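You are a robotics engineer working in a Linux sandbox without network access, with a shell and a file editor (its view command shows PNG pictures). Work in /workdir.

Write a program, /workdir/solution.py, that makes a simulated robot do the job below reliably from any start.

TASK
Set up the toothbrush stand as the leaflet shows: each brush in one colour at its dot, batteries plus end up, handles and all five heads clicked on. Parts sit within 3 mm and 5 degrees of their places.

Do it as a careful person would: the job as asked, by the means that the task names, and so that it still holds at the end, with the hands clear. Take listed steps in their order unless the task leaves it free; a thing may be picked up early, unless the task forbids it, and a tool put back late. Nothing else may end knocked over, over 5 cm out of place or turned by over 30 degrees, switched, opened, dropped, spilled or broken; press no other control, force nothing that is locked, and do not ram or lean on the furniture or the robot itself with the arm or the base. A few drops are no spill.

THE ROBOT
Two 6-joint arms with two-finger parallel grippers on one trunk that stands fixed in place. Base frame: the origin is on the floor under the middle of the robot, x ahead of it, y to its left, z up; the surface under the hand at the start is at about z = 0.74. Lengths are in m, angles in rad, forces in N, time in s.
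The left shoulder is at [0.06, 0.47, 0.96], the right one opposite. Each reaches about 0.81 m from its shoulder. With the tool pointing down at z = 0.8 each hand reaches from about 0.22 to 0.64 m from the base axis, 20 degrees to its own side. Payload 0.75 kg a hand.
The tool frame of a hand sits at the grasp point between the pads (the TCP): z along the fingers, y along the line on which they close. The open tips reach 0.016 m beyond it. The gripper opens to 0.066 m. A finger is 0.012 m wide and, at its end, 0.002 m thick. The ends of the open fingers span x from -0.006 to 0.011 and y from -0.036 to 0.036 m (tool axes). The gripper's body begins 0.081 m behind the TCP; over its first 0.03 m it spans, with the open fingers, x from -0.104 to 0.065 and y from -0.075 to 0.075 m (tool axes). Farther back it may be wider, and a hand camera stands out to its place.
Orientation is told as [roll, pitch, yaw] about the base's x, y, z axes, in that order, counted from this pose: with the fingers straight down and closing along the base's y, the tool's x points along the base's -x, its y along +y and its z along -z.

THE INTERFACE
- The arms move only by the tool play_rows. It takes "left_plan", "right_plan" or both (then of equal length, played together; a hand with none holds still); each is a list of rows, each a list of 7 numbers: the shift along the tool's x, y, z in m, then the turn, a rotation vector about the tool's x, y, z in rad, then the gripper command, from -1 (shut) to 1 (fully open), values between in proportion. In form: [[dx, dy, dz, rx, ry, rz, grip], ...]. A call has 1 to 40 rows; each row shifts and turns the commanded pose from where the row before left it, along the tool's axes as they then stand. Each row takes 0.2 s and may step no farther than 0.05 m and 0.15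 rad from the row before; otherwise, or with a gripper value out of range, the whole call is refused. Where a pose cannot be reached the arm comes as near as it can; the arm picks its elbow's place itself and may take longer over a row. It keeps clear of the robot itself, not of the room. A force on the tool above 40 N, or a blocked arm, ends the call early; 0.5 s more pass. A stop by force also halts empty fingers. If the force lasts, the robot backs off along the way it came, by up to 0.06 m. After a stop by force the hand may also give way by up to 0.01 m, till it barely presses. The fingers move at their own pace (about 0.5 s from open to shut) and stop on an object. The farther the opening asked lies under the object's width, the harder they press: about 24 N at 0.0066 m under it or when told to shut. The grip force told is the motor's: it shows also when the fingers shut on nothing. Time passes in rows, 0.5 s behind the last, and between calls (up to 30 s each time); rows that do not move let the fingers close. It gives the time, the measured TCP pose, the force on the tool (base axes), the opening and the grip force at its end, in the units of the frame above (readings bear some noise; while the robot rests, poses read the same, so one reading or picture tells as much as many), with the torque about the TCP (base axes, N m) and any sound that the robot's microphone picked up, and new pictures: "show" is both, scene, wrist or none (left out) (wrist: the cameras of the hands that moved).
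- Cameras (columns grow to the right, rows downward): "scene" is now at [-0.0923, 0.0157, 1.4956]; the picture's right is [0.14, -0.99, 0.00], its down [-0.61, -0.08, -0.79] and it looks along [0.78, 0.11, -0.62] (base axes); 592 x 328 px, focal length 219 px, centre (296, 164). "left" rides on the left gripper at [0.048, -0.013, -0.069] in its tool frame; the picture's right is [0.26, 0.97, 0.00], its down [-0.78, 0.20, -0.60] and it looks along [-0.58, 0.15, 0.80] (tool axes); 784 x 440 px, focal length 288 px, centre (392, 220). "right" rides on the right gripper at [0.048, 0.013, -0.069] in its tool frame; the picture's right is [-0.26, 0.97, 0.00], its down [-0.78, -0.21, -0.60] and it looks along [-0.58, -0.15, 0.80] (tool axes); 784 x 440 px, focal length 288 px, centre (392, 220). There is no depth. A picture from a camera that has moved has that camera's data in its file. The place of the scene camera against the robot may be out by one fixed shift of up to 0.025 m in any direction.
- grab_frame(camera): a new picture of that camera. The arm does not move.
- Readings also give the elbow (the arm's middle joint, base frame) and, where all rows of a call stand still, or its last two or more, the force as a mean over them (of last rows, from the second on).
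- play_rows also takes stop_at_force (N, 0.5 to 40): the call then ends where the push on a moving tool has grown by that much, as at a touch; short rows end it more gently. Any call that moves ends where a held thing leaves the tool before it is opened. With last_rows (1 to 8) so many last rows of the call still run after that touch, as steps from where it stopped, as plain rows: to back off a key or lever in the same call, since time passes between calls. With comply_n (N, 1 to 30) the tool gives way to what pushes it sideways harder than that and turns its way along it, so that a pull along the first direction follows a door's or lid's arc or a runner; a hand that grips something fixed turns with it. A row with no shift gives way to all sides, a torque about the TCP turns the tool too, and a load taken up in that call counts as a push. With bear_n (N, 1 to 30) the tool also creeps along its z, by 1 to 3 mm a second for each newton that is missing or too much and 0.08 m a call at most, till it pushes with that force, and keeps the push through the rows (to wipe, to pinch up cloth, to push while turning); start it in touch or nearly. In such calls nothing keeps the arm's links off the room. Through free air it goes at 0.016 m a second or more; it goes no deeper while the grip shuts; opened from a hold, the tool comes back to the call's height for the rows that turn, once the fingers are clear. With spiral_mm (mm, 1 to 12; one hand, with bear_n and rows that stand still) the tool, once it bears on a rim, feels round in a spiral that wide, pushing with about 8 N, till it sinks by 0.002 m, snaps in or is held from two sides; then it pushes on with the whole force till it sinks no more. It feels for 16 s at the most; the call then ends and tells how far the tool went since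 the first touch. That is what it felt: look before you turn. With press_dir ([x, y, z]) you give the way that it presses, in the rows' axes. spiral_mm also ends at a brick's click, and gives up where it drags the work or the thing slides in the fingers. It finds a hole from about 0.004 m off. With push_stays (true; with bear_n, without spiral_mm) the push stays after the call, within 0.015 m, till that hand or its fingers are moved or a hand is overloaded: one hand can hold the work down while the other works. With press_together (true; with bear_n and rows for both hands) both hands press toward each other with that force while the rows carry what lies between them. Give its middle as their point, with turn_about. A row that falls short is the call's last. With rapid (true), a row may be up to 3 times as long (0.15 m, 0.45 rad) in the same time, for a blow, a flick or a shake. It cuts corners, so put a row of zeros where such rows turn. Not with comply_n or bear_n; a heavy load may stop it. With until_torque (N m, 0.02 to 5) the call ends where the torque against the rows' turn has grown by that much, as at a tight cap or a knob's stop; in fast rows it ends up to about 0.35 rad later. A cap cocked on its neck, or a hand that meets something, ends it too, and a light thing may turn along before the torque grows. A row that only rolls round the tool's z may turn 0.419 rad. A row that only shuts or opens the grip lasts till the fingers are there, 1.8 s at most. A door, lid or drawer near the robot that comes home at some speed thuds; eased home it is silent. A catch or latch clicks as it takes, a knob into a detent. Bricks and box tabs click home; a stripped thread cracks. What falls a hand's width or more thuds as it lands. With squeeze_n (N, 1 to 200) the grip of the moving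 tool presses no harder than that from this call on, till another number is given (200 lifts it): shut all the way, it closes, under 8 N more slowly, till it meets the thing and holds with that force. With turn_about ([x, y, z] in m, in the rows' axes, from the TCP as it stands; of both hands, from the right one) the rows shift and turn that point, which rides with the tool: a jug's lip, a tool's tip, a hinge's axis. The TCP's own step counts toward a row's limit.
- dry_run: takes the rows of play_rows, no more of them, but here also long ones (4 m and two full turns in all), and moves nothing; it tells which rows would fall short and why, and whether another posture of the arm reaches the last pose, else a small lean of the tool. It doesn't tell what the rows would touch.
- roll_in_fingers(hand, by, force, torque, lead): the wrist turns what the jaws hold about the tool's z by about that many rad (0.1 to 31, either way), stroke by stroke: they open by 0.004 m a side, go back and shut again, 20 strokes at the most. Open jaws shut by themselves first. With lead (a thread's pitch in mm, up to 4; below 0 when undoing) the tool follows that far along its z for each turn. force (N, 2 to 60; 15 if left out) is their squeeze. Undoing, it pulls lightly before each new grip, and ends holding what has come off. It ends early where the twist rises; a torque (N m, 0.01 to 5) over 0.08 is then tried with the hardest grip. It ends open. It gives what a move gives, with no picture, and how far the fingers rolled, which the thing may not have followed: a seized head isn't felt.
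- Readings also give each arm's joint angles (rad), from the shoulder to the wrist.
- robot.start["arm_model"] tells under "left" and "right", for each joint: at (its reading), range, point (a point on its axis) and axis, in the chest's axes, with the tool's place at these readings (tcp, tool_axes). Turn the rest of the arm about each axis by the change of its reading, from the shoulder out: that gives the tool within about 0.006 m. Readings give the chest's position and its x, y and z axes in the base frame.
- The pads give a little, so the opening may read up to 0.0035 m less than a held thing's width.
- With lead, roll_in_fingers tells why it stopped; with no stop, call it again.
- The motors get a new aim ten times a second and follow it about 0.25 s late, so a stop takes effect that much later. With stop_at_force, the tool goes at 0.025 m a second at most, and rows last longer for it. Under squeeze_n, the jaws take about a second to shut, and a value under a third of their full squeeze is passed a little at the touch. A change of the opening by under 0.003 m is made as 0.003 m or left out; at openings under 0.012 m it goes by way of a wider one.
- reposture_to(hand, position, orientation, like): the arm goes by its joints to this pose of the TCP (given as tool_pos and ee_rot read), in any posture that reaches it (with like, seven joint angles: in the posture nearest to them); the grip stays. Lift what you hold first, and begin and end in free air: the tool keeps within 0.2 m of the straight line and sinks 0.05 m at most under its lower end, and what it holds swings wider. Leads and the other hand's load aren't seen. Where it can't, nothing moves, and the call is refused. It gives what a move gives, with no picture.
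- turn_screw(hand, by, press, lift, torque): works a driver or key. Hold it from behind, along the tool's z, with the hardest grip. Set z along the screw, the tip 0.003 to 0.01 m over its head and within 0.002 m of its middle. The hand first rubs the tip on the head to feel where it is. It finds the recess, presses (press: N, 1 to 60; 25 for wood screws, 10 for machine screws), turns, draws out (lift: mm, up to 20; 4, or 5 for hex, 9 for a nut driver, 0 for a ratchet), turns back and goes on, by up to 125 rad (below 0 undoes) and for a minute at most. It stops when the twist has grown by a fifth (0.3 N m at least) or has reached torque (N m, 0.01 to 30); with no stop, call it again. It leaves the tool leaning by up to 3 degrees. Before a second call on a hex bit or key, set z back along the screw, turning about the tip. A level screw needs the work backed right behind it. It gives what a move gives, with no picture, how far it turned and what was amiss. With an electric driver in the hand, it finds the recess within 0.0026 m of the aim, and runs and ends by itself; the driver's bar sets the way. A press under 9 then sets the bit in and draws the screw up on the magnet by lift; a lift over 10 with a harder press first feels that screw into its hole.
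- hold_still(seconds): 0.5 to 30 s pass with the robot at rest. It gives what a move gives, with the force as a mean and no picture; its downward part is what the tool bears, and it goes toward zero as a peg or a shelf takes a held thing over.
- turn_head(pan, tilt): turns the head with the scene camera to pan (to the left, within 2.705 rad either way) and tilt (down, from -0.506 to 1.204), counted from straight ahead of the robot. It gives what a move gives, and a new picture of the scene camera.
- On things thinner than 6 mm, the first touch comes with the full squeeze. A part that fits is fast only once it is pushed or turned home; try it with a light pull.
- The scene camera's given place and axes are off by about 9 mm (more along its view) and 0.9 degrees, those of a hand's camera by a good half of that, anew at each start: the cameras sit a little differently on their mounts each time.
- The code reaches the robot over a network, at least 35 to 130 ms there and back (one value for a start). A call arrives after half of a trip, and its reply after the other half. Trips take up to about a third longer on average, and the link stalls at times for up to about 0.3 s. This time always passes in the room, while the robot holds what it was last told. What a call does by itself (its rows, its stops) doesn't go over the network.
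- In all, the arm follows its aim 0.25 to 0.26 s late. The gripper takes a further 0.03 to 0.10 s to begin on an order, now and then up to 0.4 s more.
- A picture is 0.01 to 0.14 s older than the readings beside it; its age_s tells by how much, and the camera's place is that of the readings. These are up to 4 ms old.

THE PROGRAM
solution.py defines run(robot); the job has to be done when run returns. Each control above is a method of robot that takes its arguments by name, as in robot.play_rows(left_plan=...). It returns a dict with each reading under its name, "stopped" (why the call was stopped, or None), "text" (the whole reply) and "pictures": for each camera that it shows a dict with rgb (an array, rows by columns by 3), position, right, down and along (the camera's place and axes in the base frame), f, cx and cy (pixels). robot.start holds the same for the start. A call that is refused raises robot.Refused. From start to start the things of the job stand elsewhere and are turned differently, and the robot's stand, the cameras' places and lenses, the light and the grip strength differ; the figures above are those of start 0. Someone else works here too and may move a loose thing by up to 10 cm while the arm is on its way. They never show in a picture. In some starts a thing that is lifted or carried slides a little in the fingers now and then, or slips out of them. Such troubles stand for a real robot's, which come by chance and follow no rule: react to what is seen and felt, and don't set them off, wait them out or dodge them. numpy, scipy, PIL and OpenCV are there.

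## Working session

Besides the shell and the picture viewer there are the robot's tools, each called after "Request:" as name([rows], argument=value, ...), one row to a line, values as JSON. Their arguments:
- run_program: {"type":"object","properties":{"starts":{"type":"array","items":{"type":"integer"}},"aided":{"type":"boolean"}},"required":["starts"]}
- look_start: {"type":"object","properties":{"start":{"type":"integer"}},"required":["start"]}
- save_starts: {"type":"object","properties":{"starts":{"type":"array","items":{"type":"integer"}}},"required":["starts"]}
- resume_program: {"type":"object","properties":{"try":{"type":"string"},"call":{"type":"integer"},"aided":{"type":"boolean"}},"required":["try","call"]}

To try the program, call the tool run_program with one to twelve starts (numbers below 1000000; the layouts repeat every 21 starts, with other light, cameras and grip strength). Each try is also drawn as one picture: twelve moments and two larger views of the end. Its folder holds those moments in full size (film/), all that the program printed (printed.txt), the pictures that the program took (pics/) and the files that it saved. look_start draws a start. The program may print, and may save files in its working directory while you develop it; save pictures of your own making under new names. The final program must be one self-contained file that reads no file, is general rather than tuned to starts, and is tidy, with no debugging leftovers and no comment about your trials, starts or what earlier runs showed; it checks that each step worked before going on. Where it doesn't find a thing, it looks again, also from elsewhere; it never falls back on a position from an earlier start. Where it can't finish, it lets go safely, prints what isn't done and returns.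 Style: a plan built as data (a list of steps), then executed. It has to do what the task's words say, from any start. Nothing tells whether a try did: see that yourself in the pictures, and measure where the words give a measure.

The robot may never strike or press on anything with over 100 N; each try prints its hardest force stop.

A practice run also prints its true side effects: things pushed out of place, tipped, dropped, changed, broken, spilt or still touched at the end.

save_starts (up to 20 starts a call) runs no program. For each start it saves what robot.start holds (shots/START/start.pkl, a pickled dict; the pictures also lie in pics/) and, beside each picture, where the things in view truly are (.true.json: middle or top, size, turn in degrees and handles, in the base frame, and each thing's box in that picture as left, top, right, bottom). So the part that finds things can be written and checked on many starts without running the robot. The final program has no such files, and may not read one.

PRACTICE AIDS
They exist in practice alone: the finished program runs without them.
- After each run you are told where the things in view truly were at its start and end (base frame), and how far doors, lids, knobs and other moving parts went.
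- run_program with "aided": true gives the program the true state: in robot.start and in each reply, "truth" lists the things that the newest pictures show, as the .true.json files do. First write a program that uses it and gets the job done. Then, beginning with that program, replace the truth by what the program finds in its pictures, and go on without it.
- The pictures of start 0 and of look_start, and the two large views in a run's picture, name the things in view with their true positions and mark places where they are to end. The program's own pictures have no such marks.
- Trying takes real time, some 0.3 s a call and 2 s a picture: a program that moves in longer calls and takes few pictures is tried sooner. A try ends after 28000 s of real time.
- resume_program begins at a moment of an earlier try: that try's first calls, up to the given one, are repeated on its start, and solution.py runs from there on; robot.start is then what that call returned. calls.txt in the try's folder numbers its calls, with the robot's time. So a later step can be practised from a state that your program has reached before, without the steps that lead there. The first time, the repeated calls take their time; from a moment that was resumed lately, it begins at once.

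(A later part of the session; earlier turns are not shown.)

```bash
cd /workdir/src; cat 10_geometry.py 20_shapes.py 30_arm.py
```

```text
"""Sets up the toothbrush stand as its leaflet shows.

The hand cameras find every thing by fitting its known shape to the pictures.
Views of the stand calibrate both arms.  The stand is slid to where both arms
reach all of it, and the parts are then put on in the order of the leaflet,
each one steered by camera, pushed home and checked.

Lengths are in metres and angles in radians, except in the shape tables (mm).
A pose is a 4 x 4 matrix.
"""
import copy
import itertools
from dataclasses import dataclass, field, replace

import cv2
import numpy as np
from scipy.spatial.transform import Rotation

# ---------------------------------------------------------------- geometry

MM = 0.001
DEG = np.pi / 180
TABLE = 0.74
X, Y, Z = np.eye(3)


class Trouble(Exception):
    """A step did not work out."""


def turn(vector):
    """Rotation matrix of a rotation vector."""
    return cv2.Rodrigues(np.asarray(vector, float))[0]


def turn_vector(matrix):
    return Rotation.from_matrix(matrix).as_rotvec()


def frame(position=(0, 0, 0), rotation=np.eye(3)):
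    pose = np.eye(4)
    pose[:3, :3], pose[:3, 3] = rotation, position
    return pose


def level(x, y, z, yaw=0.0):
    """An upright pose."""
    return frame((x, y, z), turn(Z * yaw))


def yaw_of(pose):
    return np.arctan2(pose[1, 0], pose[0, 0])


def wrap(angle, period=2 * np.pi):
    return (angle + period / 2) % period - period / 2


def invert(pose):
    return frame(-pose[:3, 3] @ pose[:3, :3], pose[:3, :3].T)


def carry(pose, points):
    """Points of a frame, told in its parent frame."""
    return points @ pose[:3, :3].T + pose[:3, 3]


def localise(pose, points):
    """Points of the parent frame, told in the frame."""
    return (points - pose[:3, 3]) @ pose[:3, :3]


def shifted(pose, shift):
    moved = pose.copy()
    moved[..., :3, 3] += shift
    return moved


def nudged(pose, step):
    """The pose shifted by step[:3] and turned about its origin by step[3:]."""
    return frame(pose[:3, 3] + step[:3], turn(step[3:]) @ pose[:3, :3])


def step_between(start, end):
    """The step that nudges one pose into another."""
    return np.r_[end[:3, 3] - start[:3, 3],
                 turn_vector(end[:3, :3] @ start[:3, :3].T)]


def length(vectors):
    return np.linalg.norm(vectors, axis=-1)


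def unit(vectors):
    return vectors / (length(vectors)[..., None] + 1e-12)


def angle_between(a, b):
    return np.arccos(np.clip(unit(a) @ unit(b), -1, 1))


def ramp(value, low, high):
    """0 at low, 1 at high, straight in between."""
    return np.clip((value - low) / (high - low), 0, 1)


# ------------------------------------------------------------------ shapes

class Loft:
    """A solid given by rounded-rectangle sections along its z axis.

    A section is (z, radius, colour) or (z, (half x, half y, corner), colour),
    in mm; the colour is that of the surface from there to the next section.
    """

    def __init__(self, sections, place=np.eye(4), centres=((0, 0),)):
        self.place = place
        self.centres = np.pad(np.resize(centres, (len(sections), 2)) * MM,
                              ((1, 1), (0, 0)), "edge")
        self.flat = sections[0][0] == sections[-1][0]
        sections = [(sections[0][0], 0, sections[0][2]), *sections,
                    (sections[-1][0], 0, None)]
        self.z = np.array([s[0] for s in sections]) * MM
        self.size = np.array([np.ones(3) * s[1] for s in sections]) * MM
        self.colours = [s[2] for s in sections[:-1]]
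        straight = self.size[:, :2] - self.size[:, 2:]
        angles, corners = [], []
        signs = np.array([(1, -1), (1, 1), (-1, 1), (-1, -1), (1, -1)])
        for side in range(4):
            count = int(straight[:, 1 - side % 2].max() / (2 * MM))
            for share in (np.arange(count) + 0.5) / max(count, 1):
                angles.append(side * np.pi / 2)
                corners.append(signs[side] + share * (signs[side + 1] - signs[side]))
            for share in np.linspace(0, 1, 13)[:None if straight.any() else -1]:
                angles.append((side + share) * np.pi / 2)
                corners.append(signs[side + 1])
        out = np.c_[np.cos(angles), np.sin(angles)]
        rings = self.centres[:, None] + straight[:, None] * corners + self.size[:, None, 2:] * out
        self.rings = np.dstack([rings, self.z[:, None] + 0 * rings[..., 0]])
        self.along = np.c_[-out[:, 1], out[:, 0], 0 * out[:, 0]]
        self.rise = np.diff(self.rings, axis=0)
        self.normals = unit(np.cross(self.along, self.rise))

    def distance(self, points):
        """Distance to the solid (below zero inside), from points of its owner."""
        points = localise(self.place, points)
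        z = self.z[1:-1] + 1e-7 * np.arange(len(self.z) - 2)
        half_x, half_y, corner, x, y = (np.interp(points[..., 2], z, column)
                                        for column in np.c_[self.size, self.centres][1:-1].T)
        dx = np.abs(points[..., 0] - x) - half_x + corner
        dy = np.abs(points[..., 1] - y) - half_y + corner
        side = (np.hypot(np.maximum(dx, 0), np.maximum(dy, 0))
                + np.minimum(np.maximum(dx, dy), 0) - corner)
        end = np.maximum(z[0] - points[..., 2], points[..., 2] - z[-1])
        return (np.hypot(np.maximum(side, 0), np.maximum(end, 0))
                + np.minimum(np.maximum(side, end), 0))

    def outline(self, eye, spacing):
        """Edges seen from the eye, as (colour, points, tangents, inward)."""
        eye = localise(self.place, eye)
        facing = (self.normals * (eye - self.rings[:-1])).sum(-1)
        front = facing > 0
        edges = []
        for k, colour in enumerate(self.colours):
            if self.z[k + 1] - self.z[k] > 2 * MM:
                for i in np.flatnonzero(front[k] != np.roll(front[k], 1)):
                    share = facing[k, i] / (facing[k, i] - facing[k, i - 1])
                    foot, rise, normal = (a[k, i] + share * (a[k, i - 1] - a[k, i])
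                                          for a in (self.rings, self.rise, self.normals))
                    count = max(1, int(length(rise) / spacing))
                    points = foot + (np.arange(count)[:, None] + 0.5) / count * rise
                    edges.append((colour, points, rise + 0 * points, -normal + 0 * points))
            if k:
                ring = self.rings[k]
                run = np.cumsum(length(ring - np.roll(ring, 1, axis=0))) // spacing
                picked = run != np.roll(run, 1)
                below, above = self.colours[k - 1], colour
                convex = (self.rise[k] * self.normals[k - 1]).sum(-1) < -1e-6
                seam = front[k - 1] & front[k] & (below != above)
                lower = front[k - 1] & ~front[k] & convex
                upper = ~front[k - 1] & front[k] & (convex | self.flat)
                if above in PLAIN:
                    lower = lower | seam
                else:
                    upper = upper | seam
                edges.append((below, *(a[lower & picked] for a in
                                       (ring, self.along, -self.rise[k - 1]))))
                edges.append((above, *(a[upper & picked] for a in
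                                       (ring, self.along, self.rise[k]))))
        rotation = self.place[:3, :3].T
        return [(colour, carry(self.place, points), along @ rotation, inward @ rotation)
                for colour, points, along, inward in edges if colour and len(points)]


class Shape:
    """The lofts of one thing; flat ones are marks on its surface."""

    def __init__(self, *lofts):
        self.lofts = lofts
        self.solids = [loft for loft in lofts if not loft.flat]
        self.skin = np.vstack([carry(loft.place, loft.rings[1:-1].reshape(-1, 3))
                               for loft in self.solids])
        self.low, self.high = self.skin.min(0), self.skin.max(0)
        self.middle = (self.low + self.high) / 2
        self.radius = length(self.skin - self.middle).max()
        self.height = self.high[2]

    def distance(self, points):
        return np.min([loft.distance(points) for loft in self.solids], axis=0)


def mark(size, colour, x, y, z, rotation=np.eye(3)):
    return Loft([(0, size, colour)], frame(np.array([x, y, z]) * MM, rotation))


PLAIN = ("white", "steel", "black", "shade")
FRONT = turn(X * np.pi / 2)
COLOURS = ("blue", "pink", "green")
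STAND_TOP = 27
SOCKET_X = {"tube": -157.5, "blue": -100, "pink": -45, "green": 10, "hood": 71.5, "cup": 146}
PEG_Y = 15

STAND = Shape(
    Loft([(0, (190, 42.5, 14), "side"), (STAND_TOP, (190, 42.5, 14), "white")]),
    *[mark(5.25, colour, SOCKET_X[colour], -29, STAND_TOP) for colour in COLOURS])
HANDLE_BOARD = Shape(Loft([(0, (85, 88, 8), "wood"), (18, (85, 88, 8), "wood")]))
PEG_BOARD = Shape(Loft([(0, (100, 50, 1), "wood"), (12, (100, 50, 1), "wood")]))
LEAFLET = Shape(Loft([(0, (215, 5, 1), "white"), (280, (215, 25, 1), "white")],
                     centres=[(0, 3), (0, 100)]))
BATTERY = Shape(Loft([(0, 7.15, "black"), (36, 7.15, "red"), (49, 7.15, "steel")]))
HEAD = Shape(
    Loft([(0, 7.25, "white"), (10, 7.25, "white"), (55, 3.5, "white"), (60, 3.5, "white")]),
    Loft([(-2.5, 6.5, "white"), (3, 6.5, "white"), (3, 5.7, "white"), (10.5, 5.7, "shade")],
         frame(Z * 65.5 * MM, FRONT)))
HOOD = Shape(Loft([(0, (20, 33, 7), "clear"), (85, (20, 33, 7), "clear")]))
TUBE = Shape(Loft([(0, 14, "white"), (21, 14, "red"), (122, (21, 1, 1), "red")]))
CUP = Shape(Loft([(0, 25, "yellow"), (82, 28.75, "yellow")]))


def case_shape(colour):
    return Shape(Loft([(0, 13, colour), (36, 13, colour), (36, 10.25, colour),
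                       (44, 10.25, colour)]))


def handle_shape(colour):
    return Shape(Loft([(0, 13.2, colour), (28, 13.2, "white"), (45, 13.2, "white"),
                       (82, 11.3, "white"), (82, 5.8, "white"), (89, 5.8, "white"),
                       (89, 3, "steel"), (108, 3, "steel")]),
                 mark((5.5, 7.5, 5.5), colour, 0, -13.6, 48, FRONT))


def ring_shape(colour):
    return Shape(Loft([(0, 10.8, colour), (8, 10.8, colour)]))


@dataclass(eq=False)
class Thing:
    name: str
    kind: str
    shape: Shape
    colour: str
    pose: np.ndarray = None
    seated: bool = False

    def at(self, pose):
        """The same thing in another pose."""
        return replace(self, pose=pose)

    @property
    def upright(self):
        return self.pose[2, 2] > np.cos(12 * DEG)

    @property
    def middle(self):
        return carry(self.pose, self.shape.middle)

    def distance(self, points):
        return self.shape.distance(localise(self.pose, points))


# -------------------------------------------------------------- kinematics

UPPER_ARM = np.array([0.05955, 0, 0.3])
FOREARM = 0.3
HAND_LENGTH = 0.1998
POINTING_DOWN = np.diag([-1.0, 1.0, -1.0])
JOINT_LOW = np.array([-2.0, -1.7, 0.45, -2.2, 0.2, -2.95])
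JOINT_HIGH = np.array([2.0, 1.18, 2.9, 2.2, 2.1, 2.95])


def tool_pose(position, azimuth, tilt):
    """The tool with level jaws, leaning by tilt so that it points out along azimuth."""
    return frame(position, turn(Z * azimuth) @ turn(Y * -tilt) @ POINTING_DOWN)


class Arm:
    """Joints: waist, shoulder, elbow, forearm roll, wrist pitch, wrist roll."""

    def __init__(self, side):
        self.sign = 1 if side == "left" else -1
        self.shoulder = np.array([0.06, 0.47 * self.sign, 0.96])
        self.sense = np.array([-1, 1, 1, -1, 1, -1]) if side == "left" else np.ones(6)

    def chain(self, joints):
        """The tool's pose, and a point and the axis of each joint."""
        rotation, point, points, axes = np.eye(3), self.shoulder, [], []
        links = (0 * Z, UPPER_ARM, FOREARM * Z, 0 * Z, 0 * Z, HAND_LENGTH * Z)
        for angle, axis, link in zip(joints, (Z, Y, Y, Z, Y, Z), links):
            points.append(point)
            axes.append(rotation @ axis)
            rotation = rotation @ turn(axis * angle)
            point = point + rotation @ link
        return frame(point, rotation), np.array(points), np.array(axes)

    def tool(self, joints):
        return self.chain(joints)[0]

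    def jacobian(self, joints):
        tool, points, axes = self.chain(joints)
        return np.vstack([np.cross(axes, tool[:3, 3] - points).T, axes.T])

    def joints(self, tools):
        """Elbow-up joint angles for one tool pose or many."""
        wrist = tools[..., :3, 3] - HAND_LENGTH * tools[..., :3, 2] - self.shoulder
        upper, lean = length(UPPER_ARM), np.arctan2(UPPER_ARM[0], UPPER_ARM[2])
        bend = np.arccos(np.clip((length(wrist) ** 2 - upper ** 2 - FOREARM ** 2)
                                 / (2 * upper * FOREARM), -1, 1))
        waist = np.arctan2(wrist[..., 1], wrist[..., 0])
        shoulder = (np.arctan2(length(wrist[..., :2]), wrist[..., 2]) - lean
                    - np.arctan2(FOREARM * np.sin(bend), upper + FOREARM * np.cos(bend)))
        elbow = bend + lean
        forearm = Rotation.from_euler("ZY", np.stack([waist, shoulder + elbow], -1))
        rest = np.swapaxes(forearm.as_matrix(), -1, -2) @ tools[..., :3, :3]
        return np.stack([waist, shoulder, elbow,
                         np.arctan2(rest[..., 1, 2], rest[..., 0, 2]),
                         np.arccos(np.clip(rest[..., 2, 2], -1, 1)),
                         np.arctan2(rest[..., 2, 1], -rest[..., 2, 0])], -1)

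    def leeway(self, tools):
        """How far the joints for these poses are from their useful limits."""
        joints = self.joints(tools)
        return np.minimum(joints - JOINT_LOW, JOINT_HIGH - joints).min(-1)


# Finger sections in the tool frame, mm: z, lowest and highest x, and how far
# its inner and outer face lie beyond half the opening.
FINGER = np.array([(15.7, -1.3, 8.8, 0, 1.8), (8, -4, 10.3, 0.7, 5.2), (0, -6.8, 11.9, 1.5, 8.7),
                   (-9, -10, 13.7, 2.3, 12.6), (-18, -13.1, 15.5, 3.2, 16.5),
                   (-32, -20, 19, 4.5, 22), (-44, -25, 26, 5, 25), (-56, -30, 32, 3, 27),
                   (-72, -22, 22, 0, 27)]) * MM
# Balls that fill the gripper's body, mm: xs, ys, zs, radius.
BODY = [((-16, 0, 16), np.linspace(-64, 64, 11), (-91,), 13),
        ((36, 52), (-16, 0, 16), (-84,), 14),
        ((-24, 0), (-16, 16), (-120,), 20),
        ((-50, -75), (-12, 12), (-128,), 16),
        ((-100,), (-12, 12), (-118,), 18),
        ((0,), (0,), (-155, -185, -210), 32)]
FULL_OPEN = 0.066


def finger_points(opening, side):
    """Corners of one finger's sections in the tool frame."""
    return np.array([(x, side * (opening / 2 + y), z) for z, *spans in FINGER
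                     for x in spans[:2] for y in spans[2:]])


def fingertips(opening):
    """The straight-edged ends of both fingers as a shape in the tool frame."""
    ends, lofts = FINGER[[4, 0]] / MM, []
    for side in (-1, 1):
        lofts.append(Loft(
            [(z, ((high - low) / 2, (outer - inner) / 2, 0.1), "finger")
             for z, low, high, inner, outer in ends],
            centres=[((low + high) / 2, side * (opening / MM + inner + outer) / 2)
                     for z, low, high, inner, outer in ends]))
        lofts[-1].colours[0] = None
    return Shape(*lofts)


def gripper_balls(opening):
    """Rows of (x, y, z, radius) that stand for the gripper."""
    balls = [(x, side * (opening / 2 + y), z, 0) for z, low, high, inner, outer in FINGER
             for x in np.linspace(low, high, 2 + int((high - low) / 0.014))
             for y in np.linspace(inner, outer, 2 + int((outer - inner) / 0.014))
             for side in (-1, 1)]
    balls += [np.array([*centre, radius]) * MM for *spans, radius in BODY
              for centre in itertools.product(*spans)]
    return np.array(balls)
```

```bash
cd /workdir/src; cat 40_vision.py
```

```text
# ------------------------------------------------------------------ vision

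# Colour: hue from, hue to (degrees), then ramps for saturation up, saturation
# down, brightness up and brightness down; brightness is 1 for the lit stand.
ANY = (-2, -1)
NEVER = (9, 8)
PALETTE = {
    "red": (-3, 17, (0.19, 0.27), NEVER, (0.08, 0.14), NEVER),
    "pink": (-62, -3, (0.06, 0.10), NEVER, (0.08, 0.14), NEVER),
    "green": (92, 165, (0.08, 0.13), NEVER, (0.06, 0.12), NEVER),
    "blue": (195, 232, (0.13, 0.19), NEVER, (0.06, 0.12), NEVER),
    "yellow": (34, 58, (0.22, 0.28), NEVER, (0.08, 0.14), NEVER),
    "wood": (28, 52, (0.07, 0.11), (0.29, 0.24), (0.30, 0.45), NEVER),
    "clear": (175, 245, (0.01, 0.035), (0.22, 0.17), (0.15, 0.25), NEVER),
    "white": (-360, 360, ANY, (0.11, 0.06), (0.25, 0.45), NEVER),
    "side": (-360, 360, ANY, (0.11, 0.06), (0.25, 0.45), NEVER),
    "steel": (-360, 360, ANY, (0.13, 0.07), (0.08, 0.2), NEVER),
    "black": (-360, 360, ANY, (0.14, 0.08), ANY, (0.36, 0.22)),
    "finger": (-360, 360, ANY, NEVER, ANY, (0.5, 0.25)),
    "shade": (-360, 360, ANY, NEVER, ANY, NEVER),
}


def likeness(rgb, colour):
    """How much, from 0 to 1, white-balanced pixels look like a colour."""
    low, high, *ramps = PALETTE[colour]
    red, green, blue = np.moveaxis(rgb, -1, 0)
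    total = red + green + blue + 0.08
    warm, yellow = (red - (green + blue) / 2) / total, 0.866 * (green - blue) / total
    hue = (np.degrees(np.arctan2(yellow, warm)) + 80) % 360 - 80
    saturation, brightness = np.hypot(warm, yellow), rgb.max(-1)
    score = ramp(np.minimum(hue - low, high - hue), -3, 3)
    for value, ends in zip((saturation, saturation, brightness, brightness), ramps):
        score = score * ramp(value, *ends)
    return score.astype(np.float32)


class View:
    """A picture with the pose of its camera."""

    def __init__(self, picture, pose, white):
        self.picture, self.raw = picture, picture["rgb"]
        self.rgb = (self.raw / white).astype(np.float32)
        self.focal = picture["f"]
        self.centre = np.array([picture["cx"], picture["cy"]]) - 0.5
        self.pose = pose
        self.free = np.zeros(self.raw.shape[:2], np.uint8)
        self.free[2:-2, 2:-2] = 1
        self.maps = {}

    @property
    def eye(self):
        return self.pose[:3, 3]

    def pixels(self, points):
        local = localise(self.pose, points)
        return local[..., :2] / np.maximum(local[..., 2:], 0.002) * self.focal + self.centre

    def on_plane(self, pixels, z):
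        """Where the rays through these pixels come down to a height."""
        flat = (np.asarray(pixels) - self.centre) / self.focal
        rays = np.concatenate([flat, 1 + 0 * flat[..., :1]], -1) @ self.pose[:3, :3].T
        return self.eye + rays * (z - self.eye[2]) / np.minimum(rays[..., 2:], -1e-3)

    def map(self, colour):
        if colour not in self.maps:
            self.maps[colour] = likeness(cv2.GaussianBlur(self.rgb, (0, 0), 0.7), colour)
        return self.maps[colour]

    def shows(self, points):
        return sample(self.free, self.pixels(points)) > 0

    def hull(self, points, canvas=None):
        """Paints the convex outline of some points."""
        canvas = np.zeros_like(self.free) if canvas is None else canvas
        corners = np.clip(self.pixels(points), -2e4, 2e4) * 8
        return cv2.fillConvexPoly(canvas, cv2.convexHull(corners.astype(np.int32)), 1, shift=3)

    def hide_fingers(self, tool, opening):
        fingers = np.zeros_like(self.free)
        for side in (-1, 1):
            corners = carry(tool, finger_points(opening, side))
            for first in range(0, len(corners) - 4, 4):
                self.hull(corners[first:first + 8], fingers)
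        dark = cv2.morphologyEx((self.map("black") > 0.5).astype(np.uint8),
                                cv2.MORPH_OPEN, disc(2))
        fingers = cv2.erode(fingers, disc(9)) | (cv2.dilate(fingers, disc(16)) & dark)
        self.free &= 1 - cv2.dilate(fingers, disc(3))


def disc(radius):
    return cv2.getStructuringElement(cv2.MORPH_ELLIPSE, (2 * radius + 1,) * 2)


def sample(image, pixels):
    """The image's values at any pixel positions; zero outside it."""
    grid = np.clip(pixels, -9, 9999).astype(np.float32)
    grid = grid.reshape(-1, pixels.shape[-2] if pixels.ndim > 2 else 1, 2)
    if not grid.size:
        return np.zeros(pixels.shape[:-1] + image.shape[2:])
    values = cv2.remap(image, grid, None, cv2.INTER_LINEAR)
    return values.reshape(pixels.shape[:-1] + image.shape[2:])


def hidden(points, eye, things):
    """Which points lie behind or inside one of the things."""
    blocked = np.zeros(len(points), bool)
    rays, reach = unit(eye - points), length(eye - points)
    for thing in things:
        along = ((thing.middle - points) * rays).sum(1)
        miss = length(points + rays * along[:, None] - thing.middle)
        live = np.flatnonzero((miss < thing.shape.radius) & ~blocked)
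        run = np.maximum(along[live] - thing.shape.radius, 1.2 * MM)
        end = np.minimum(along + thing.shape.radius, reach)
        while len(live):
            gap = thing.distance(points[live] + rays[live] * run[:, None])
            blocked[live[(gap < -0.3 * MM) & (run < end[live])]] = True
            run = run + np.clip(0.7 * gap, 1.5 * MM, 20 * MM)
            going = ~blocked[live] & (run < end[live])
            live, run = live[going], run[going]
    return blocked


class Outline:
    """The visible edge points of a thing in a view, kept in the thing's frame."""

    def __init__(self, view, thing, others=(), spacing=4):
        self.view = view
        eye = localise(thing.pose, view.eye)
        spacing = spacing * length(view.eye - thing.middle) / view.focal
        edges = [edge for loft in thing.shape.lofts for edge in loft.outline(eye, spacing)]
        colours = np.concatenate([[edge[0]] * len(edge[1]) for edge in edges] or [[]])
        points, along, inward = (np.vstack([edge[i] for edge in edges] or [np.zeros((0, 3))])
                                 for i in (1, 2, 3))
        world = carry(thing.pose, points)
        seen = view.shows(world)
        seen[seen] = ~hidden(world[seen], view.eye, [thing, *others])
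        self.share = seen.sum() / max(len(seen), 1)
        self.colours, self.points = colours[seen], points[seen]
        self.along, self.inward = unit(along[seen]), unit(inward[seen])

    def search(self, pose, reach):
        """Looks across each edge, reach pixels either way, for the true edge."""
        view = self.view
        pixels = view.pixels(carry(pose, self.points))
        along, inward = (view.pixels(carry(pose, self.points + 0.1 * MM * way)) - pixels
                         for way in (self.along, self.inward))
        along = unit(along)
        out = np.c_[-along[:, 1], along[:, 0]]
        self.out = out = out * -np.sign((out * inward).sum(1))[:, None]
        stride = 0.5 if reach < 8 else 1.0
        offsets = stride * np.arange(-int(reach / stride) - 6, int(reach / stride) + 7)
        line = pixels[:, None] + offsets[:, None] * out[:, None]
        rgb = sum(sample(view.rgb, line + k * along[:, None]) for k in (-1, 0, 1)) / 3
        like = np.zeros(rgb.shape[:2])
        for colour in set(self.colours):
            like[self.colours == colour] = likeness(rgb[self.colours == colour], colour)

        def moved(values, by):
            return values[:, 6 + by:values.shape[1] - 6 + by]

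        inside, outside = (sum(moved(like, way * k) for k in (3, 4, 5)) / 3 for way in (-1, 1))
        change = length(moved(rgb, 1) - moved(rgb, -1)) / (length(moved(rgb, 0)) + 0.2)
        free = sample(view.free, line)
        score = (np.sqrt(change) * inside * (1 - 0.6 * outside)
                 * moved(free, -2) * moved(free, 2))
        near = np.exp(-0.5 * (offsets[6:-6] / reach) ** 2)
        best, rows = np.argmax(score * near, axis=1), np.arange(len(pixels))
        window = rgb[rows[:, None], best[:, None] + 6 + np.arange(-4, 5)]
        contrast = unit(window[:, -1] + window[:, -2] - window[:, 0] - window[:, 1])
        slope = np.maximum((np.diff(window, axis=1) * contrast[:, None]).sum(-1), 0) ** 2
        middle = slope @ np.arange(-3.5, 4) / (slope.sum(1) + 1e-12)
        self.found = pixels + (offsets[best + 6] + stride * middle)[:, None] * out
        self.weight = ramp(score[rows, best], 0.06, 0.25)

    def misfit(self, pose):
        """Pixels from the model's edges to the found ones, and their slope by a nudge."""
        world = carry(pose, self.points)
        local = localise(self.view.pose, world)
        depth = np.maximum(local[:, 2:], 0.002)
        slope = np.c_[self.out, -(self.out * local[:, :2] / depth).sum(1)]
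        slope = slope * self.view.focal / depth @ self.view.pose[:3, :3].T
        return (((self.found - self.view.pixels(world)) * self.out).sum(1),
                np.c_[slope, np.cross(world - pose[:3, 3], slope)])


@dataclass
class Fit:
    pose: np.ndarray
    information: np.ndarray
    match: float
    count: int
    share: float
    outlines: list = field(repr=False)
    agreed: np.ndarray = field(repr=False)

    def agreeing(self, colours):
        """The share of the edges of these colours that the pictures bear out."""
        chosen = np.concatenate([np.isin(outline.colours, colours) for outline in self.outlines])
        return self.agreed[chosen].sum() / max(chosen.sum(), 8)


def doubt(shift, tilt, pose=np.eye(4)):
    """Information matrix for spreads (mm, degrees) along a pose's axes."""
    axes = np.kron(np.eye(2), pose[:3, :3])
    spread = np.r_[np.ones(3) * shift * MM, np.ones(3) * tilt * DEG]
    return axes @ np.diag(spread ** -2.0) @ axes.T


def fit(thing, views, prior, reach, others=(), guess=None):
    """Fits a thing's edges to the views, within a prior about its pose."""
    trial = thing.at(thing.pose if guess is None else guess)
    others = [other for other in others if other.shape is not thing.shape
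              or length(other.middle - thing.middle) > 8 * MM]
    reaches = [reach * 0.6 ** k for k in range(9) if reach * 0.6 ** k > 3] + [3, 2.5]
    for number, reach in enumerate(reaches):
        if number in (0, 2, len(reaches) - 1):
            outlines = [Outline(view, trial, others) for view in views]
        for outline in outlines:
            outline.search(trial.pose, reach)
        weight = np.concatenate([outline.weight for outline in outlines])
        scale = max(0.6, reach / 4)
        for _ in range(3):
            errors, slopes = (np.concatenate(parts) for parts in
                              zip(*(outline.misfit(trial.pose) for outline in outlines)))
            trust = weight / (1 + (errors / scale) ** 2) / (1.5 * scale) ** 2
            information = slopes.T @ (slopes * trust[:, None])
            pull = slopes.T @ (trust * errors) + prior @ step_between(trial.pose, thing.pose)
            trial.pose = nudged(trial.pose, np.linalg.solve(information + prior, pull))
    agreed = weight * (np.abs(errors) < 1.3)
    return Fit(trial.pose, information, agreed.sum() / max(len(agreed), 1), len(agreed),
               max(outline.share for outline in outlines), outlines, agreed)


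class Ground:
    """A map of the table seen from above."""

    def __init__(self, xs, ys, cell):
        self.cell = cell
        self.xy = np.stack(np.meshgrid(np.arange(*xs, cell), np.arange(*ys, cell),
                                       indexing="ij"), -1)

    def evidence(self, views, colour, z):
        """From -1 (something else) over 0 (unseen) to 1 (that colour) at a height."""
        points = np.dstack([self.xy, z + 0 * self.xy[..., 0]])
        total, seen = 0, 0
        for view in views:
            pixels = view.pixels(points)
            free = sample(view.free, pixels)
            total, seen = total + free * (2 * sample(view.map(colour), pixels) - 1), seen + free
        return (total / np.maximum(seen, 1)).astype(np.float32)

    def best_place(self, layers, yaws, span):
        """The (score, x, y, yaw) at which patterns best match their evidence.

        A layer is an evidence map and a function giving weights at local points.
        """
        half = int(span / self.cell)
        steps = np.arange(-half, half + 1) * self.cell
        grid = np.stack(np.meshgrid(steps, steps, [0], indexing="ij"), -1)[:, :, 0]
        best = (-np.inf,)
        for yaw in yaws:
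            local, score = grid @ turn(Z * yaw), 0
            for evidence, pattern in layers:
                weights = pattern(local).astype(np.float32)
                score = score + cv2.filter2D(evidence, -1, weights / np.abs(weights).sum(),
                                             borderType=cv2.BORDER_CONSTANT) / len(layers)
            cell = np.unravel_index(score.argmax(), score.shape)
            best = max(best, (score[cell], *self.xy[cell], yaw))
        return best


def slab_pattern(shape, rim=0.02):
    """Weights for a slab's top: for its colour within, against it all round."""
    def pattern(points):
        gap = shape.distance(points + Z * shape.height)
        return 1.0 * (gap <= 0) - (gap > 4 * MM) * (gap < rim)
    return pattern


def spot_pattern(x, y, radius):
    return lambda points: 1.0 * (length(points - [x, y, 0]) < radius)
```

```bash
cd /workdir/src; cat 50_hand.py 60_world.py
```

```text
# ------------------------------------------------------------------- hands

CAMERA_MOUNT = {
    "left": frame((0.0478, -0.0128, -0.0697), turn((-0.5436, -0.4187, 1.2645))),
    "right": frame((0.0478, 0.0128, -0.0697), turn((-0.4485, -0.5825, 1.7595)))}
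STIFFNESS = np.array([130.0, 210.0, 210.0, 100.0, 150.0, 50.0])
# How far a command lies from its joint when that moves down or up, in rad.
SLACK = np.array([[-3, -31, -17, -3, -8, -3], [3, -5, 1, 3, 4, 3]]) * 1e-3
FAST, GENTLE, SLOW = 0.04, 0.015, 0.003
READ_JOINTS = [0, 1, 3, 4, 5, 6]
WHITE = 195.0


class Hand:
    """One arm, steered joint by joint so that friction and sag are made up for."""

    def __init__(self, robot, side):
        self.robot, self.side, self.arm = robot, side, Arm(side)
        self.reply = robot.start
        self.offsets = np.zeros(6)
        self.mount = CAMERA_MOUNT[side]
        self.white = np.ones(3) * WHITE
        self.slack = SLACK.copy()
        self.way = np.zeros(6)
        self.command = self.aim = self.reading
        self.jaw = FULL_OPEN
        self.parked = False
        self.load = self.hold = self.open_view = None

    @property
    def reading(self):
        return np.array(self.reply[self.side + "_joint angles"])[READ_JOINTS] * self.arm.sense

    @property
    def joints(self):
        return self.reading + self.offsets

    @property
    def tool(self):
        """Where the tool is."""
        return self.arm.tool(self.joints)

    @property
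    def goal(self):
        """Where the tool was last sent."""
        return self.arm.tool(self.aim + self.offsets)

    @property
    def opening(self):
        return self.reply[self.side + "_opening"]

    def lag(self):
        """What a command needs beyond its aim, given the way each joint last went."""
        return self.slack.mean(0) + self.way * (self.slack[1] - self.slack[0]) / 2

    def play(self, commands, **options):
        """Sends joint commands as rows; tells whether they ran to their end."""
        grip = float(np.clip(2 * self.jaw / FULL_OPEN - 1, -1, 1))
        rows, joints = [], self.command
        before = self.arm.tool(joints)
        for command in commands:
            pieces = int(np.abs(command - joints).sum() / 0.05) + 1
            ends = np.linspace(joints, command, pieces + 1)[1:]
            for number, end in enumerate(ends, 1):
                step = invert(before) @ self.arm.tool(end)
                ahead = invert(before) @ self.arm.tool(ends[min(number, pieces - 1)])
                if (number == pieces or length(ahead[:3, 3]) > 0.048
                        or length(turn_vector(ahead[:3, :3])) > 0.145):
                    rows.append([*step[:3, 3].tolist(), *turn_vector(step[:3, :3]).tolist(), grip])
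                    before = before @ step
            joints = command
        self.command, self.sounds = joints, ""
        for first in range(0, len(rows), 40):
            self.reply = self.robot.play_rows(**{self.side + "_plan": rows[first:first + 40]},
                                              **options)
            self.sounds += self.reply["text"]
            if self.reply["stopped"]:
                self.command, self.way = self.reading, np.zeros(6)
                self.aim = self.command
                return False
        return True

    def commands(self, path, pace):
        """Joint commands that take the arm through true joint angles at a pace a row."""
        path = np.vstack([self.aim, np.array(path) - self.offsets])
        tools = [self.arm.tool(joints) for joints in path]
        steps = np.array([step_between(a, b) for a, b in zip(tools, tools[1:])])
        run = np.cumsum(np.r_[0, np.maximum(length(steps[:, :3]), 0.33 * length(steps[:, 3:]))
                              + 1e-9])
        marks = np.linspace(0, run[-1], int(run[-1] / pace) + 2)[1:]
        commands, anchor = [], self.aim
        for self.aim in np.array([np.interp(marks, run, column) for column in path.T]).T:
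            moved = self.aim - anchor
            turned = (np.abs(moved) > 0.0015) | (moved * self.way > 0)
            self.way = np.where(turned, np.sign(moved), self.way)
            anchor = np.where(turned, self.aim, anchor)
            commands.append(self.aim + self.lag())
        self.parked = False
        return commands

    def follow(self, path, pace):
        return self.play(self.commands(path, pace))

    def line(self, start, end, stride=0.01):
        """Joint angles along a straight move of the tool."""
        step = step_between(start, end)
        shares = np.linspace(0, 1, int(length(step * [1, 1, 1, 0.2, 0.2, 0.2]) / stride) + 2)
        joints = self.arm.joints(np.array([nudged(start, share * step) for share in shares[1:]]))
        return np.clip(joints, JOINT_LOW - 0.08, JOINT_HIGH + 0.05)

    def slide(self, tool, pace=GENTLE):
        return self.follow(self.line(self.goal, tool), pace)

    def settle(self, tool, way=-Z, run=0.008, learn=True):
        """Comes to a pose along a way, every joint ending on a known side of its slack."""
        goal = self.arm.joints(tool)
        rate = np.linalg.solve(self.arm.jacobian(goal), np.r_[way, 0, 0, 0])
        sign = np.where(np.abs(rate) < 0.15, 1, np.sign(rate))
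        back = goal - sign * np.maximum(np.abs(rate) * run, 0.005)
        commands = self.commands([back], GENTLE)
        commands += commands[-1:] + self.commands([goal], SLOW)
        commands += commands[-1:] * 2
        self.way = np.where(np.abs(rate) < 0.15, 0, self.way)
        if not self.play(commands + [self.aim + self.lag()]):
            return False
        if learn:
            change = np.clip(goal - self.joints, -0.012, 0.012)
            self.slack[(sign > 0).astype(int), range(6)] += 0.8 * change
            self.slack[(sign < 0).astype(int), range(6)] += 0.4 * change
        return True

    def push(self, force, rows=5):
        """Builds up a force on whatever holds the tool where it is."""
        self.aim = self.reading
        extra = self.arm.jacobian(self.joints)[:3].T @ force / STIFFNESS
        self.way = np.where(np.abs(extra) > 0.002, np.sign(extra), 0)
        ramp_up = np.linspace(self.command, self.aim + self.lag() + extra, rows + 1)[1:]
        return self.play([*ramp_up, ramp_up[-1]])

    def relax(self):
        """Stops pushing, without moving."""
        self.aim, self.way = self.reading, np.zeros(6)
        self.play(np.linspace(self.command, self.aim + self.lag(), 4)[1:])

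    def set_jaw(self, opening, squeeze=200):
        self.jaw = min(opening, FULL_OPEN)
        self.play([self.command] * 3, squeeze_n=squeeze)

    def reposture(self, tool):
        """Goes to a pose in free air, and makes the command known again."""
        self.aim, self.way = self.arm.joints(tool), np.zeros(6)
        self.command = self.aim
        like = np.insert(self.aim * self.arm.sense, 2, 0)
        angles = Rotation.from_matrix(tool[:3, :3] @ POINTING_DOWN).as_euler("xyz")
        self.reply = self.robot.reposture_to(hand=self.side, position=tool[:3, 3].tolist(),
                                             orientation=angles.tolist(), like=like.tolist())

    def look(self):
        picture = self.robot.grab_frame(camera=self.side)["pictures"][self.side]
        return self.view(picture, self.reading, self.opening)

    def view(self, picture, reading, opening):
        view = View(picture, self.camera(reading), self.white)
        view.hand, view.reading, view.opening = self, reading, opening
        view.tool = self.arm.tool(reading + self.offsets)
        view.hide_fingers(view.tool, opening)
        if opening > 0.9 * FULL_OPEN:
            self.open_view = view
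        return view

    def camera(self, reading):
        return self.arm.tool(reading + self.offsets) @ self.mount


# ------------------------------------------------------------- calibration

def loosened(information, noise):
    """An information matrix with a further covariance of noise on top."""
    return np.linalg.solve(np.eye(len(noise)) + information @ noise, information)


class Calibration:
    """Finds joint offsets and camera mounts from sightings of the resting stand."""

    SPREAD = np.r_[[0.04] * 6, [4 * MM] * 3, [0.5 * DEG] * 3]
    READING_NOISE = 0.001

    def __init__(self, hands):
        self.hands = hands
        self.errors = np.zeros((len(hands), 12))
        self.places, self.sightings, self.mounts = [], [], []

    def new_place(self, pose):
        self.places.append(np.r_[pose[:2, 3], yaw_of(pose)])

    @property
    def place(self):
        x, y, yaw = self.places[-1]
        return level(x, y, TABLE, yaw)

    @staticmethod
    def slopes(hand, joints, point):
        """How a pose seen at a point is nudged by each of a hand's twelve errors."""
        tool, pivots, axes = hand.arm.chain(joints)
        pivots = np.vstack([pivots, [(tool @ hand.mount)[:3, 3]] * 3])
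        axes = np.vstack([axes, tool[:3, :3].T])
        turns = np.vstack([np.cross(axes, point - pivots).T, axes.T])
        return np.c_[turns[:, :6], np.vstack([tool[:3, :3], np.zeros((3, 3))]), turns[:, 6:]]

    def note(self, view, found):
        slopes = self.slopes(view.hand, view.reading + view.hand.offsets, found.pose[:3, 3])
        noise = (slopes[:, :6] @ slopes[:, :6].T * self.READING_NOISE ** 2
                 + np.linalg.inv(doubt(0.2, 0.04)))
        self.sightings.append((view.hand, view.reading, len(self.places) - 1,
                               invert(view.pose) @ found.pose, loosened(found.information, noise)))

    def note_fingers(self, hand, views):
        """Takes in where a camera sits, from the fingers in the mean of its pictures."""
        mean = dict(views[0].picture, rgb=np.mean([view.raw for view in views], axis=0))
        fingers = Thing("fingers", "fingers", fingertips(views[0].opening), "finger", np.eye(4))
        found = fit(fingers, [View(mean, hand.mount, hand.white)], doubt(5, 0.7), 30)
        if found.match > 0.55:
            lever = np.eye(6)
            lever[:3, 3:] = np.cross(np.eye(3), hand.mount[:3, 3])
            weight = loosened(found.information, np.linalg.inv(doubt(0.2, 0.3)))
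            errors = step_between(CAMERA_MOUNT[hand.side], invert(found.pose) @ hand.mount)
            self.mounts.append((self.hands.index(hand), errors, lever.T @ weight @ lever))

    def add(self, view, found):
        self.note(view, found)
        self.solve()

    def solve(self):
        for _ in range(4):
            self.improve()

    def improve(self):
        size = self.errors.size
        normal = np.diag(np.r_[np.tile(self.SPREAD ** -2.0, len(self.hands)),
                               np.ones(3 * len(self.places))])
        pull = -normal @ np.r_[self.errors.ravel(), np.zeros(3 * len(self.places))]
        for number, errors, weight in self.mounts:
            span = slice(12 * number + 6, 12 * number + 12)
            normal[span, span] += weight
            pull[span] += weight @ (errors - self.errors[number, 6:])
        self.misses = []
        for hand, reading, place, seen, weight in self.sightings:
            x, y, yaw = self.places[place]
            pose = hand.camera(reading) @ seen
            miss = step_between(pose, level(x, y, TABLE, yaw))
            slopes = np.zeros((6, len(pull)))
            first = 12 * self.hands.index(hand)
            slopes[:, first:first + 12] = self.slopes(hand, reading + hand.offsets, pose[:3, 3])
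            slopes[[0, 1, 5], size + 3 * place + np.arange(3)] = -1
            self.misses.append(miss @ weight @ miss)
            weight = weight / (1 + self.misses[-1] / 20)
            normal += slopes.T @ weight @ slopes
            pull += slopes.T @ weight @ miss
        change = np.linalg.solve(normal, pull)
        self.errors += change[:size].reshape(self.errors.shape)
        self.places = list(self.places + change[size:].reshape(-1, 3))
        for hand, errors in zip(self.hands, self.errors):
            hand.offsets = errors[:6].copy()
            hand.mount = nudged(CAMERA_MOUNT[hand.side], errors[6:])

    def telling(self, hand, tools, point, count):
        """Those of the tool poses whose views together tell most about the errors."""
        slopes = [np.c_[self.slopes(hand, hand.arm.joints(tool), point), np.eye(6)[:, [0, 1, 5]]]
                  for tool in tools]
        gains = np.array([slope.T @ doubt(1.5, 0.3) @ slope for slope in slopes])
        known, chosen = np.diag(np.r_[self.SPREAD ** -2.0, 1, 1, 1]), []
        for _ in range(min(count, len(tools))):
            worth = np.linalg.slogdet(known + gains)[1]
            worth[chosen] = -np.inf
            chosen.append(int(worth.argmax()))
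            known = known + gains[chosen[-1]]
        return tools[chosen]


# ------------------------------------------------------------ the workplace

def kit():
    parts = []
    for colour in COLOURS:
        parts += [Thing(f"{colour} handle", "handle", handle_shape(colour), colour),
                  Thing(f"{colour} ring", "ring", ring_shape(colour), colour),
                  Thing(f"{colour} case", "case", case_shape(colour), colour)]
    parts += [Thing("tube", "tube", TUBE, "red"), Thing("cup", "cup", CUP, "yellow"),
              Thing("hood", "hood", HOOD, "clear")]
    parts += [Thing("battery", "battery", BATTERY, "red") for _ in range(3)]
    return parts + [Thing("head", "head", HEAD, "white") for _ in range(5)]


class Workplace:
    """What stands where, and how the hands get about in it."""

    def __init__(self, robot):
        self.robot = robot
        self.hands = [Hand(robot, "left"), Hand(robot, "right")]
        self.stand = Thing("stand", "stand", STAND, "white")
        self.leaflet = Thing("leaflet", "leaflet", LEAFLET, "white")
        self.handle_board = Thing("handle board", "board", HANDLE_BOARD, "wood")
        self.peg_board = Thing("peg board", "board", PEG_BOARD, "wood")
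        self.fixtures = [self.stand, self.leaflet, self.handle_board, self.peg_board]
        self.parts = kit()

    def things(self, *without):
        """Everything whose place is known and that no hand holds."""
        without = [*without, *(hand.load for hand in self.hands)]
        return [thing for thing in self.fixtures + self.parts
                if thing.pose is not None and thing not in without]

    @staticmethod
    def clearance(tools, balls, things, table=True):
        """For each tool pose, the least gap (up to 3 cm) from balls in its frame."""
        centres = balls[:, :3] @ np.swapaxes(tools[:, :3, :3], 1, 2) + tools[:, None, :3, 3]
        gaps = centres[..., 2] - (TABLE if table else 0)
        for thing in things:
            beyond = np.abs(localise(thing.pose, centres) - thing.shape.middle)
            near = np.all(beyond < thing.shape.high - thing.shape.middle + balls[:, 3:] + 0.03, -1)
            if near.any():
                gaps[near] = np.minimum(gaps[near], thing.distance(centres[near]))
        return np.minimum((gaps - balls[:, 3]).min(1), 0.03)

    @staticmethod
    def bulk(hand):
        """Balls for a hand's gripper and for what it holds."""
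        balls = gripper_balls(hand.opening)
        if hand.load:
            skin = carry(hand.hold, hand.load.shape.skin[::5])
            balls = np.vstack([balls, np.c_[skin, np.zeros(len(skin))]])
        return balls

    def route(self, hand, tool):
        """Joint paths up, across and down to a pose, no higher than is needed."""
        ends, balls, things = np.array([hand.goal, tool]), self.bulk(hand), self.things()
        tight = self.clearance(ends, balls, things) - MM
        lowest = [(carry(end, balls[:, :3])[:, 2] - balls[:, 3]).min() for end in ends]
        short = length(ends[0, :3, 3] - ends[1, :3, 3]) < 0.03
        for height in np.arange(TABLE + (0 if short else 0.06), TABLE + 0.34, 0.02):
            up, down = (hand.line(end, shifted(end, Z * max(0, height - low)))
                        for end, low in zip(ends, lowest))
            across = np.linspace(up[-1], down[-1], int(np.abs(down[-1] - up[-1]).max() / 0.04) + 2)
            tools = np.array([hand.arm.tool(joints) for joints in across])
            away = length(tools[:, None, :3, 3] - ends[:, :3, 3])
            if np.all(self.clearance(tools, balls, things)
                      > np.minimum((tight + 0.3 * away).min(1), 0.022)):
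                break
        return up, across, [*down[::-1], hand.arm.joints(tool)]

    def move(self, hand, tool):
        paths = zip(self.route(hand, tool), (GENTLE, FAST, GENTLE))
        if not hand.play([command for path, pace in paths for command in hand.commands(path, pace)]):
            raise Trouble(f"the {hand.side} hand was stopped: {hand.reply['stopped']}")

    def travel(self, hand, tool):
        """Moves a hand through free air, with the other one out of the way."""
        for other in self.hands:
            if other is not hand:
                self.park(other)
        self.move(hand, tool)

    def park(self, hand, directly=False):
        if not hand.parked:
            rest = tool_pose((0.33, 0.55 * hand.arm.sign, 1.04), 0.3 * hand.arm.sign, 0)
            if not directly:
                self.move(hand, rest)
            hand.reposture(rest)
            hand.parked = True

    def viewpoints(self, hand, point, distances, floor=TABLE + 0.16, swings=range(-90, 91, 15)):
        """Free tool poses from which the camera sees a point below the fingertips."""
        bearing = np.arctan2(*(point - hand.arm.shoulder)[1::-1])
        sight = turn(Y * -15 * DEG) @ Z
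        tools = np.array([tool_pose(point, bearing + swing * DEG, tilt * DEG)
                          @ frame(-hand.mount[:3, 3] - distance * sight)
                          for distance in distances for swing in swings
                          for tilt in (-12, 0, 12, 24, 36)])
        tools = tools[(hand.arm.leeway(tools) > 0.05) & (tools[:, 2, 3] > floor)]
        return tools[self.clearance(tools, gripper_balls(FULL_OPEN), self.things()) > 0.029]

    def look_from(self, hand, tool):
        self.travel(hand, tool)
        hand.jaw = hand.jaw if hand.load else FULL_OPEN
        hand.play([hand.command] * 2)
        return hand.look()
```

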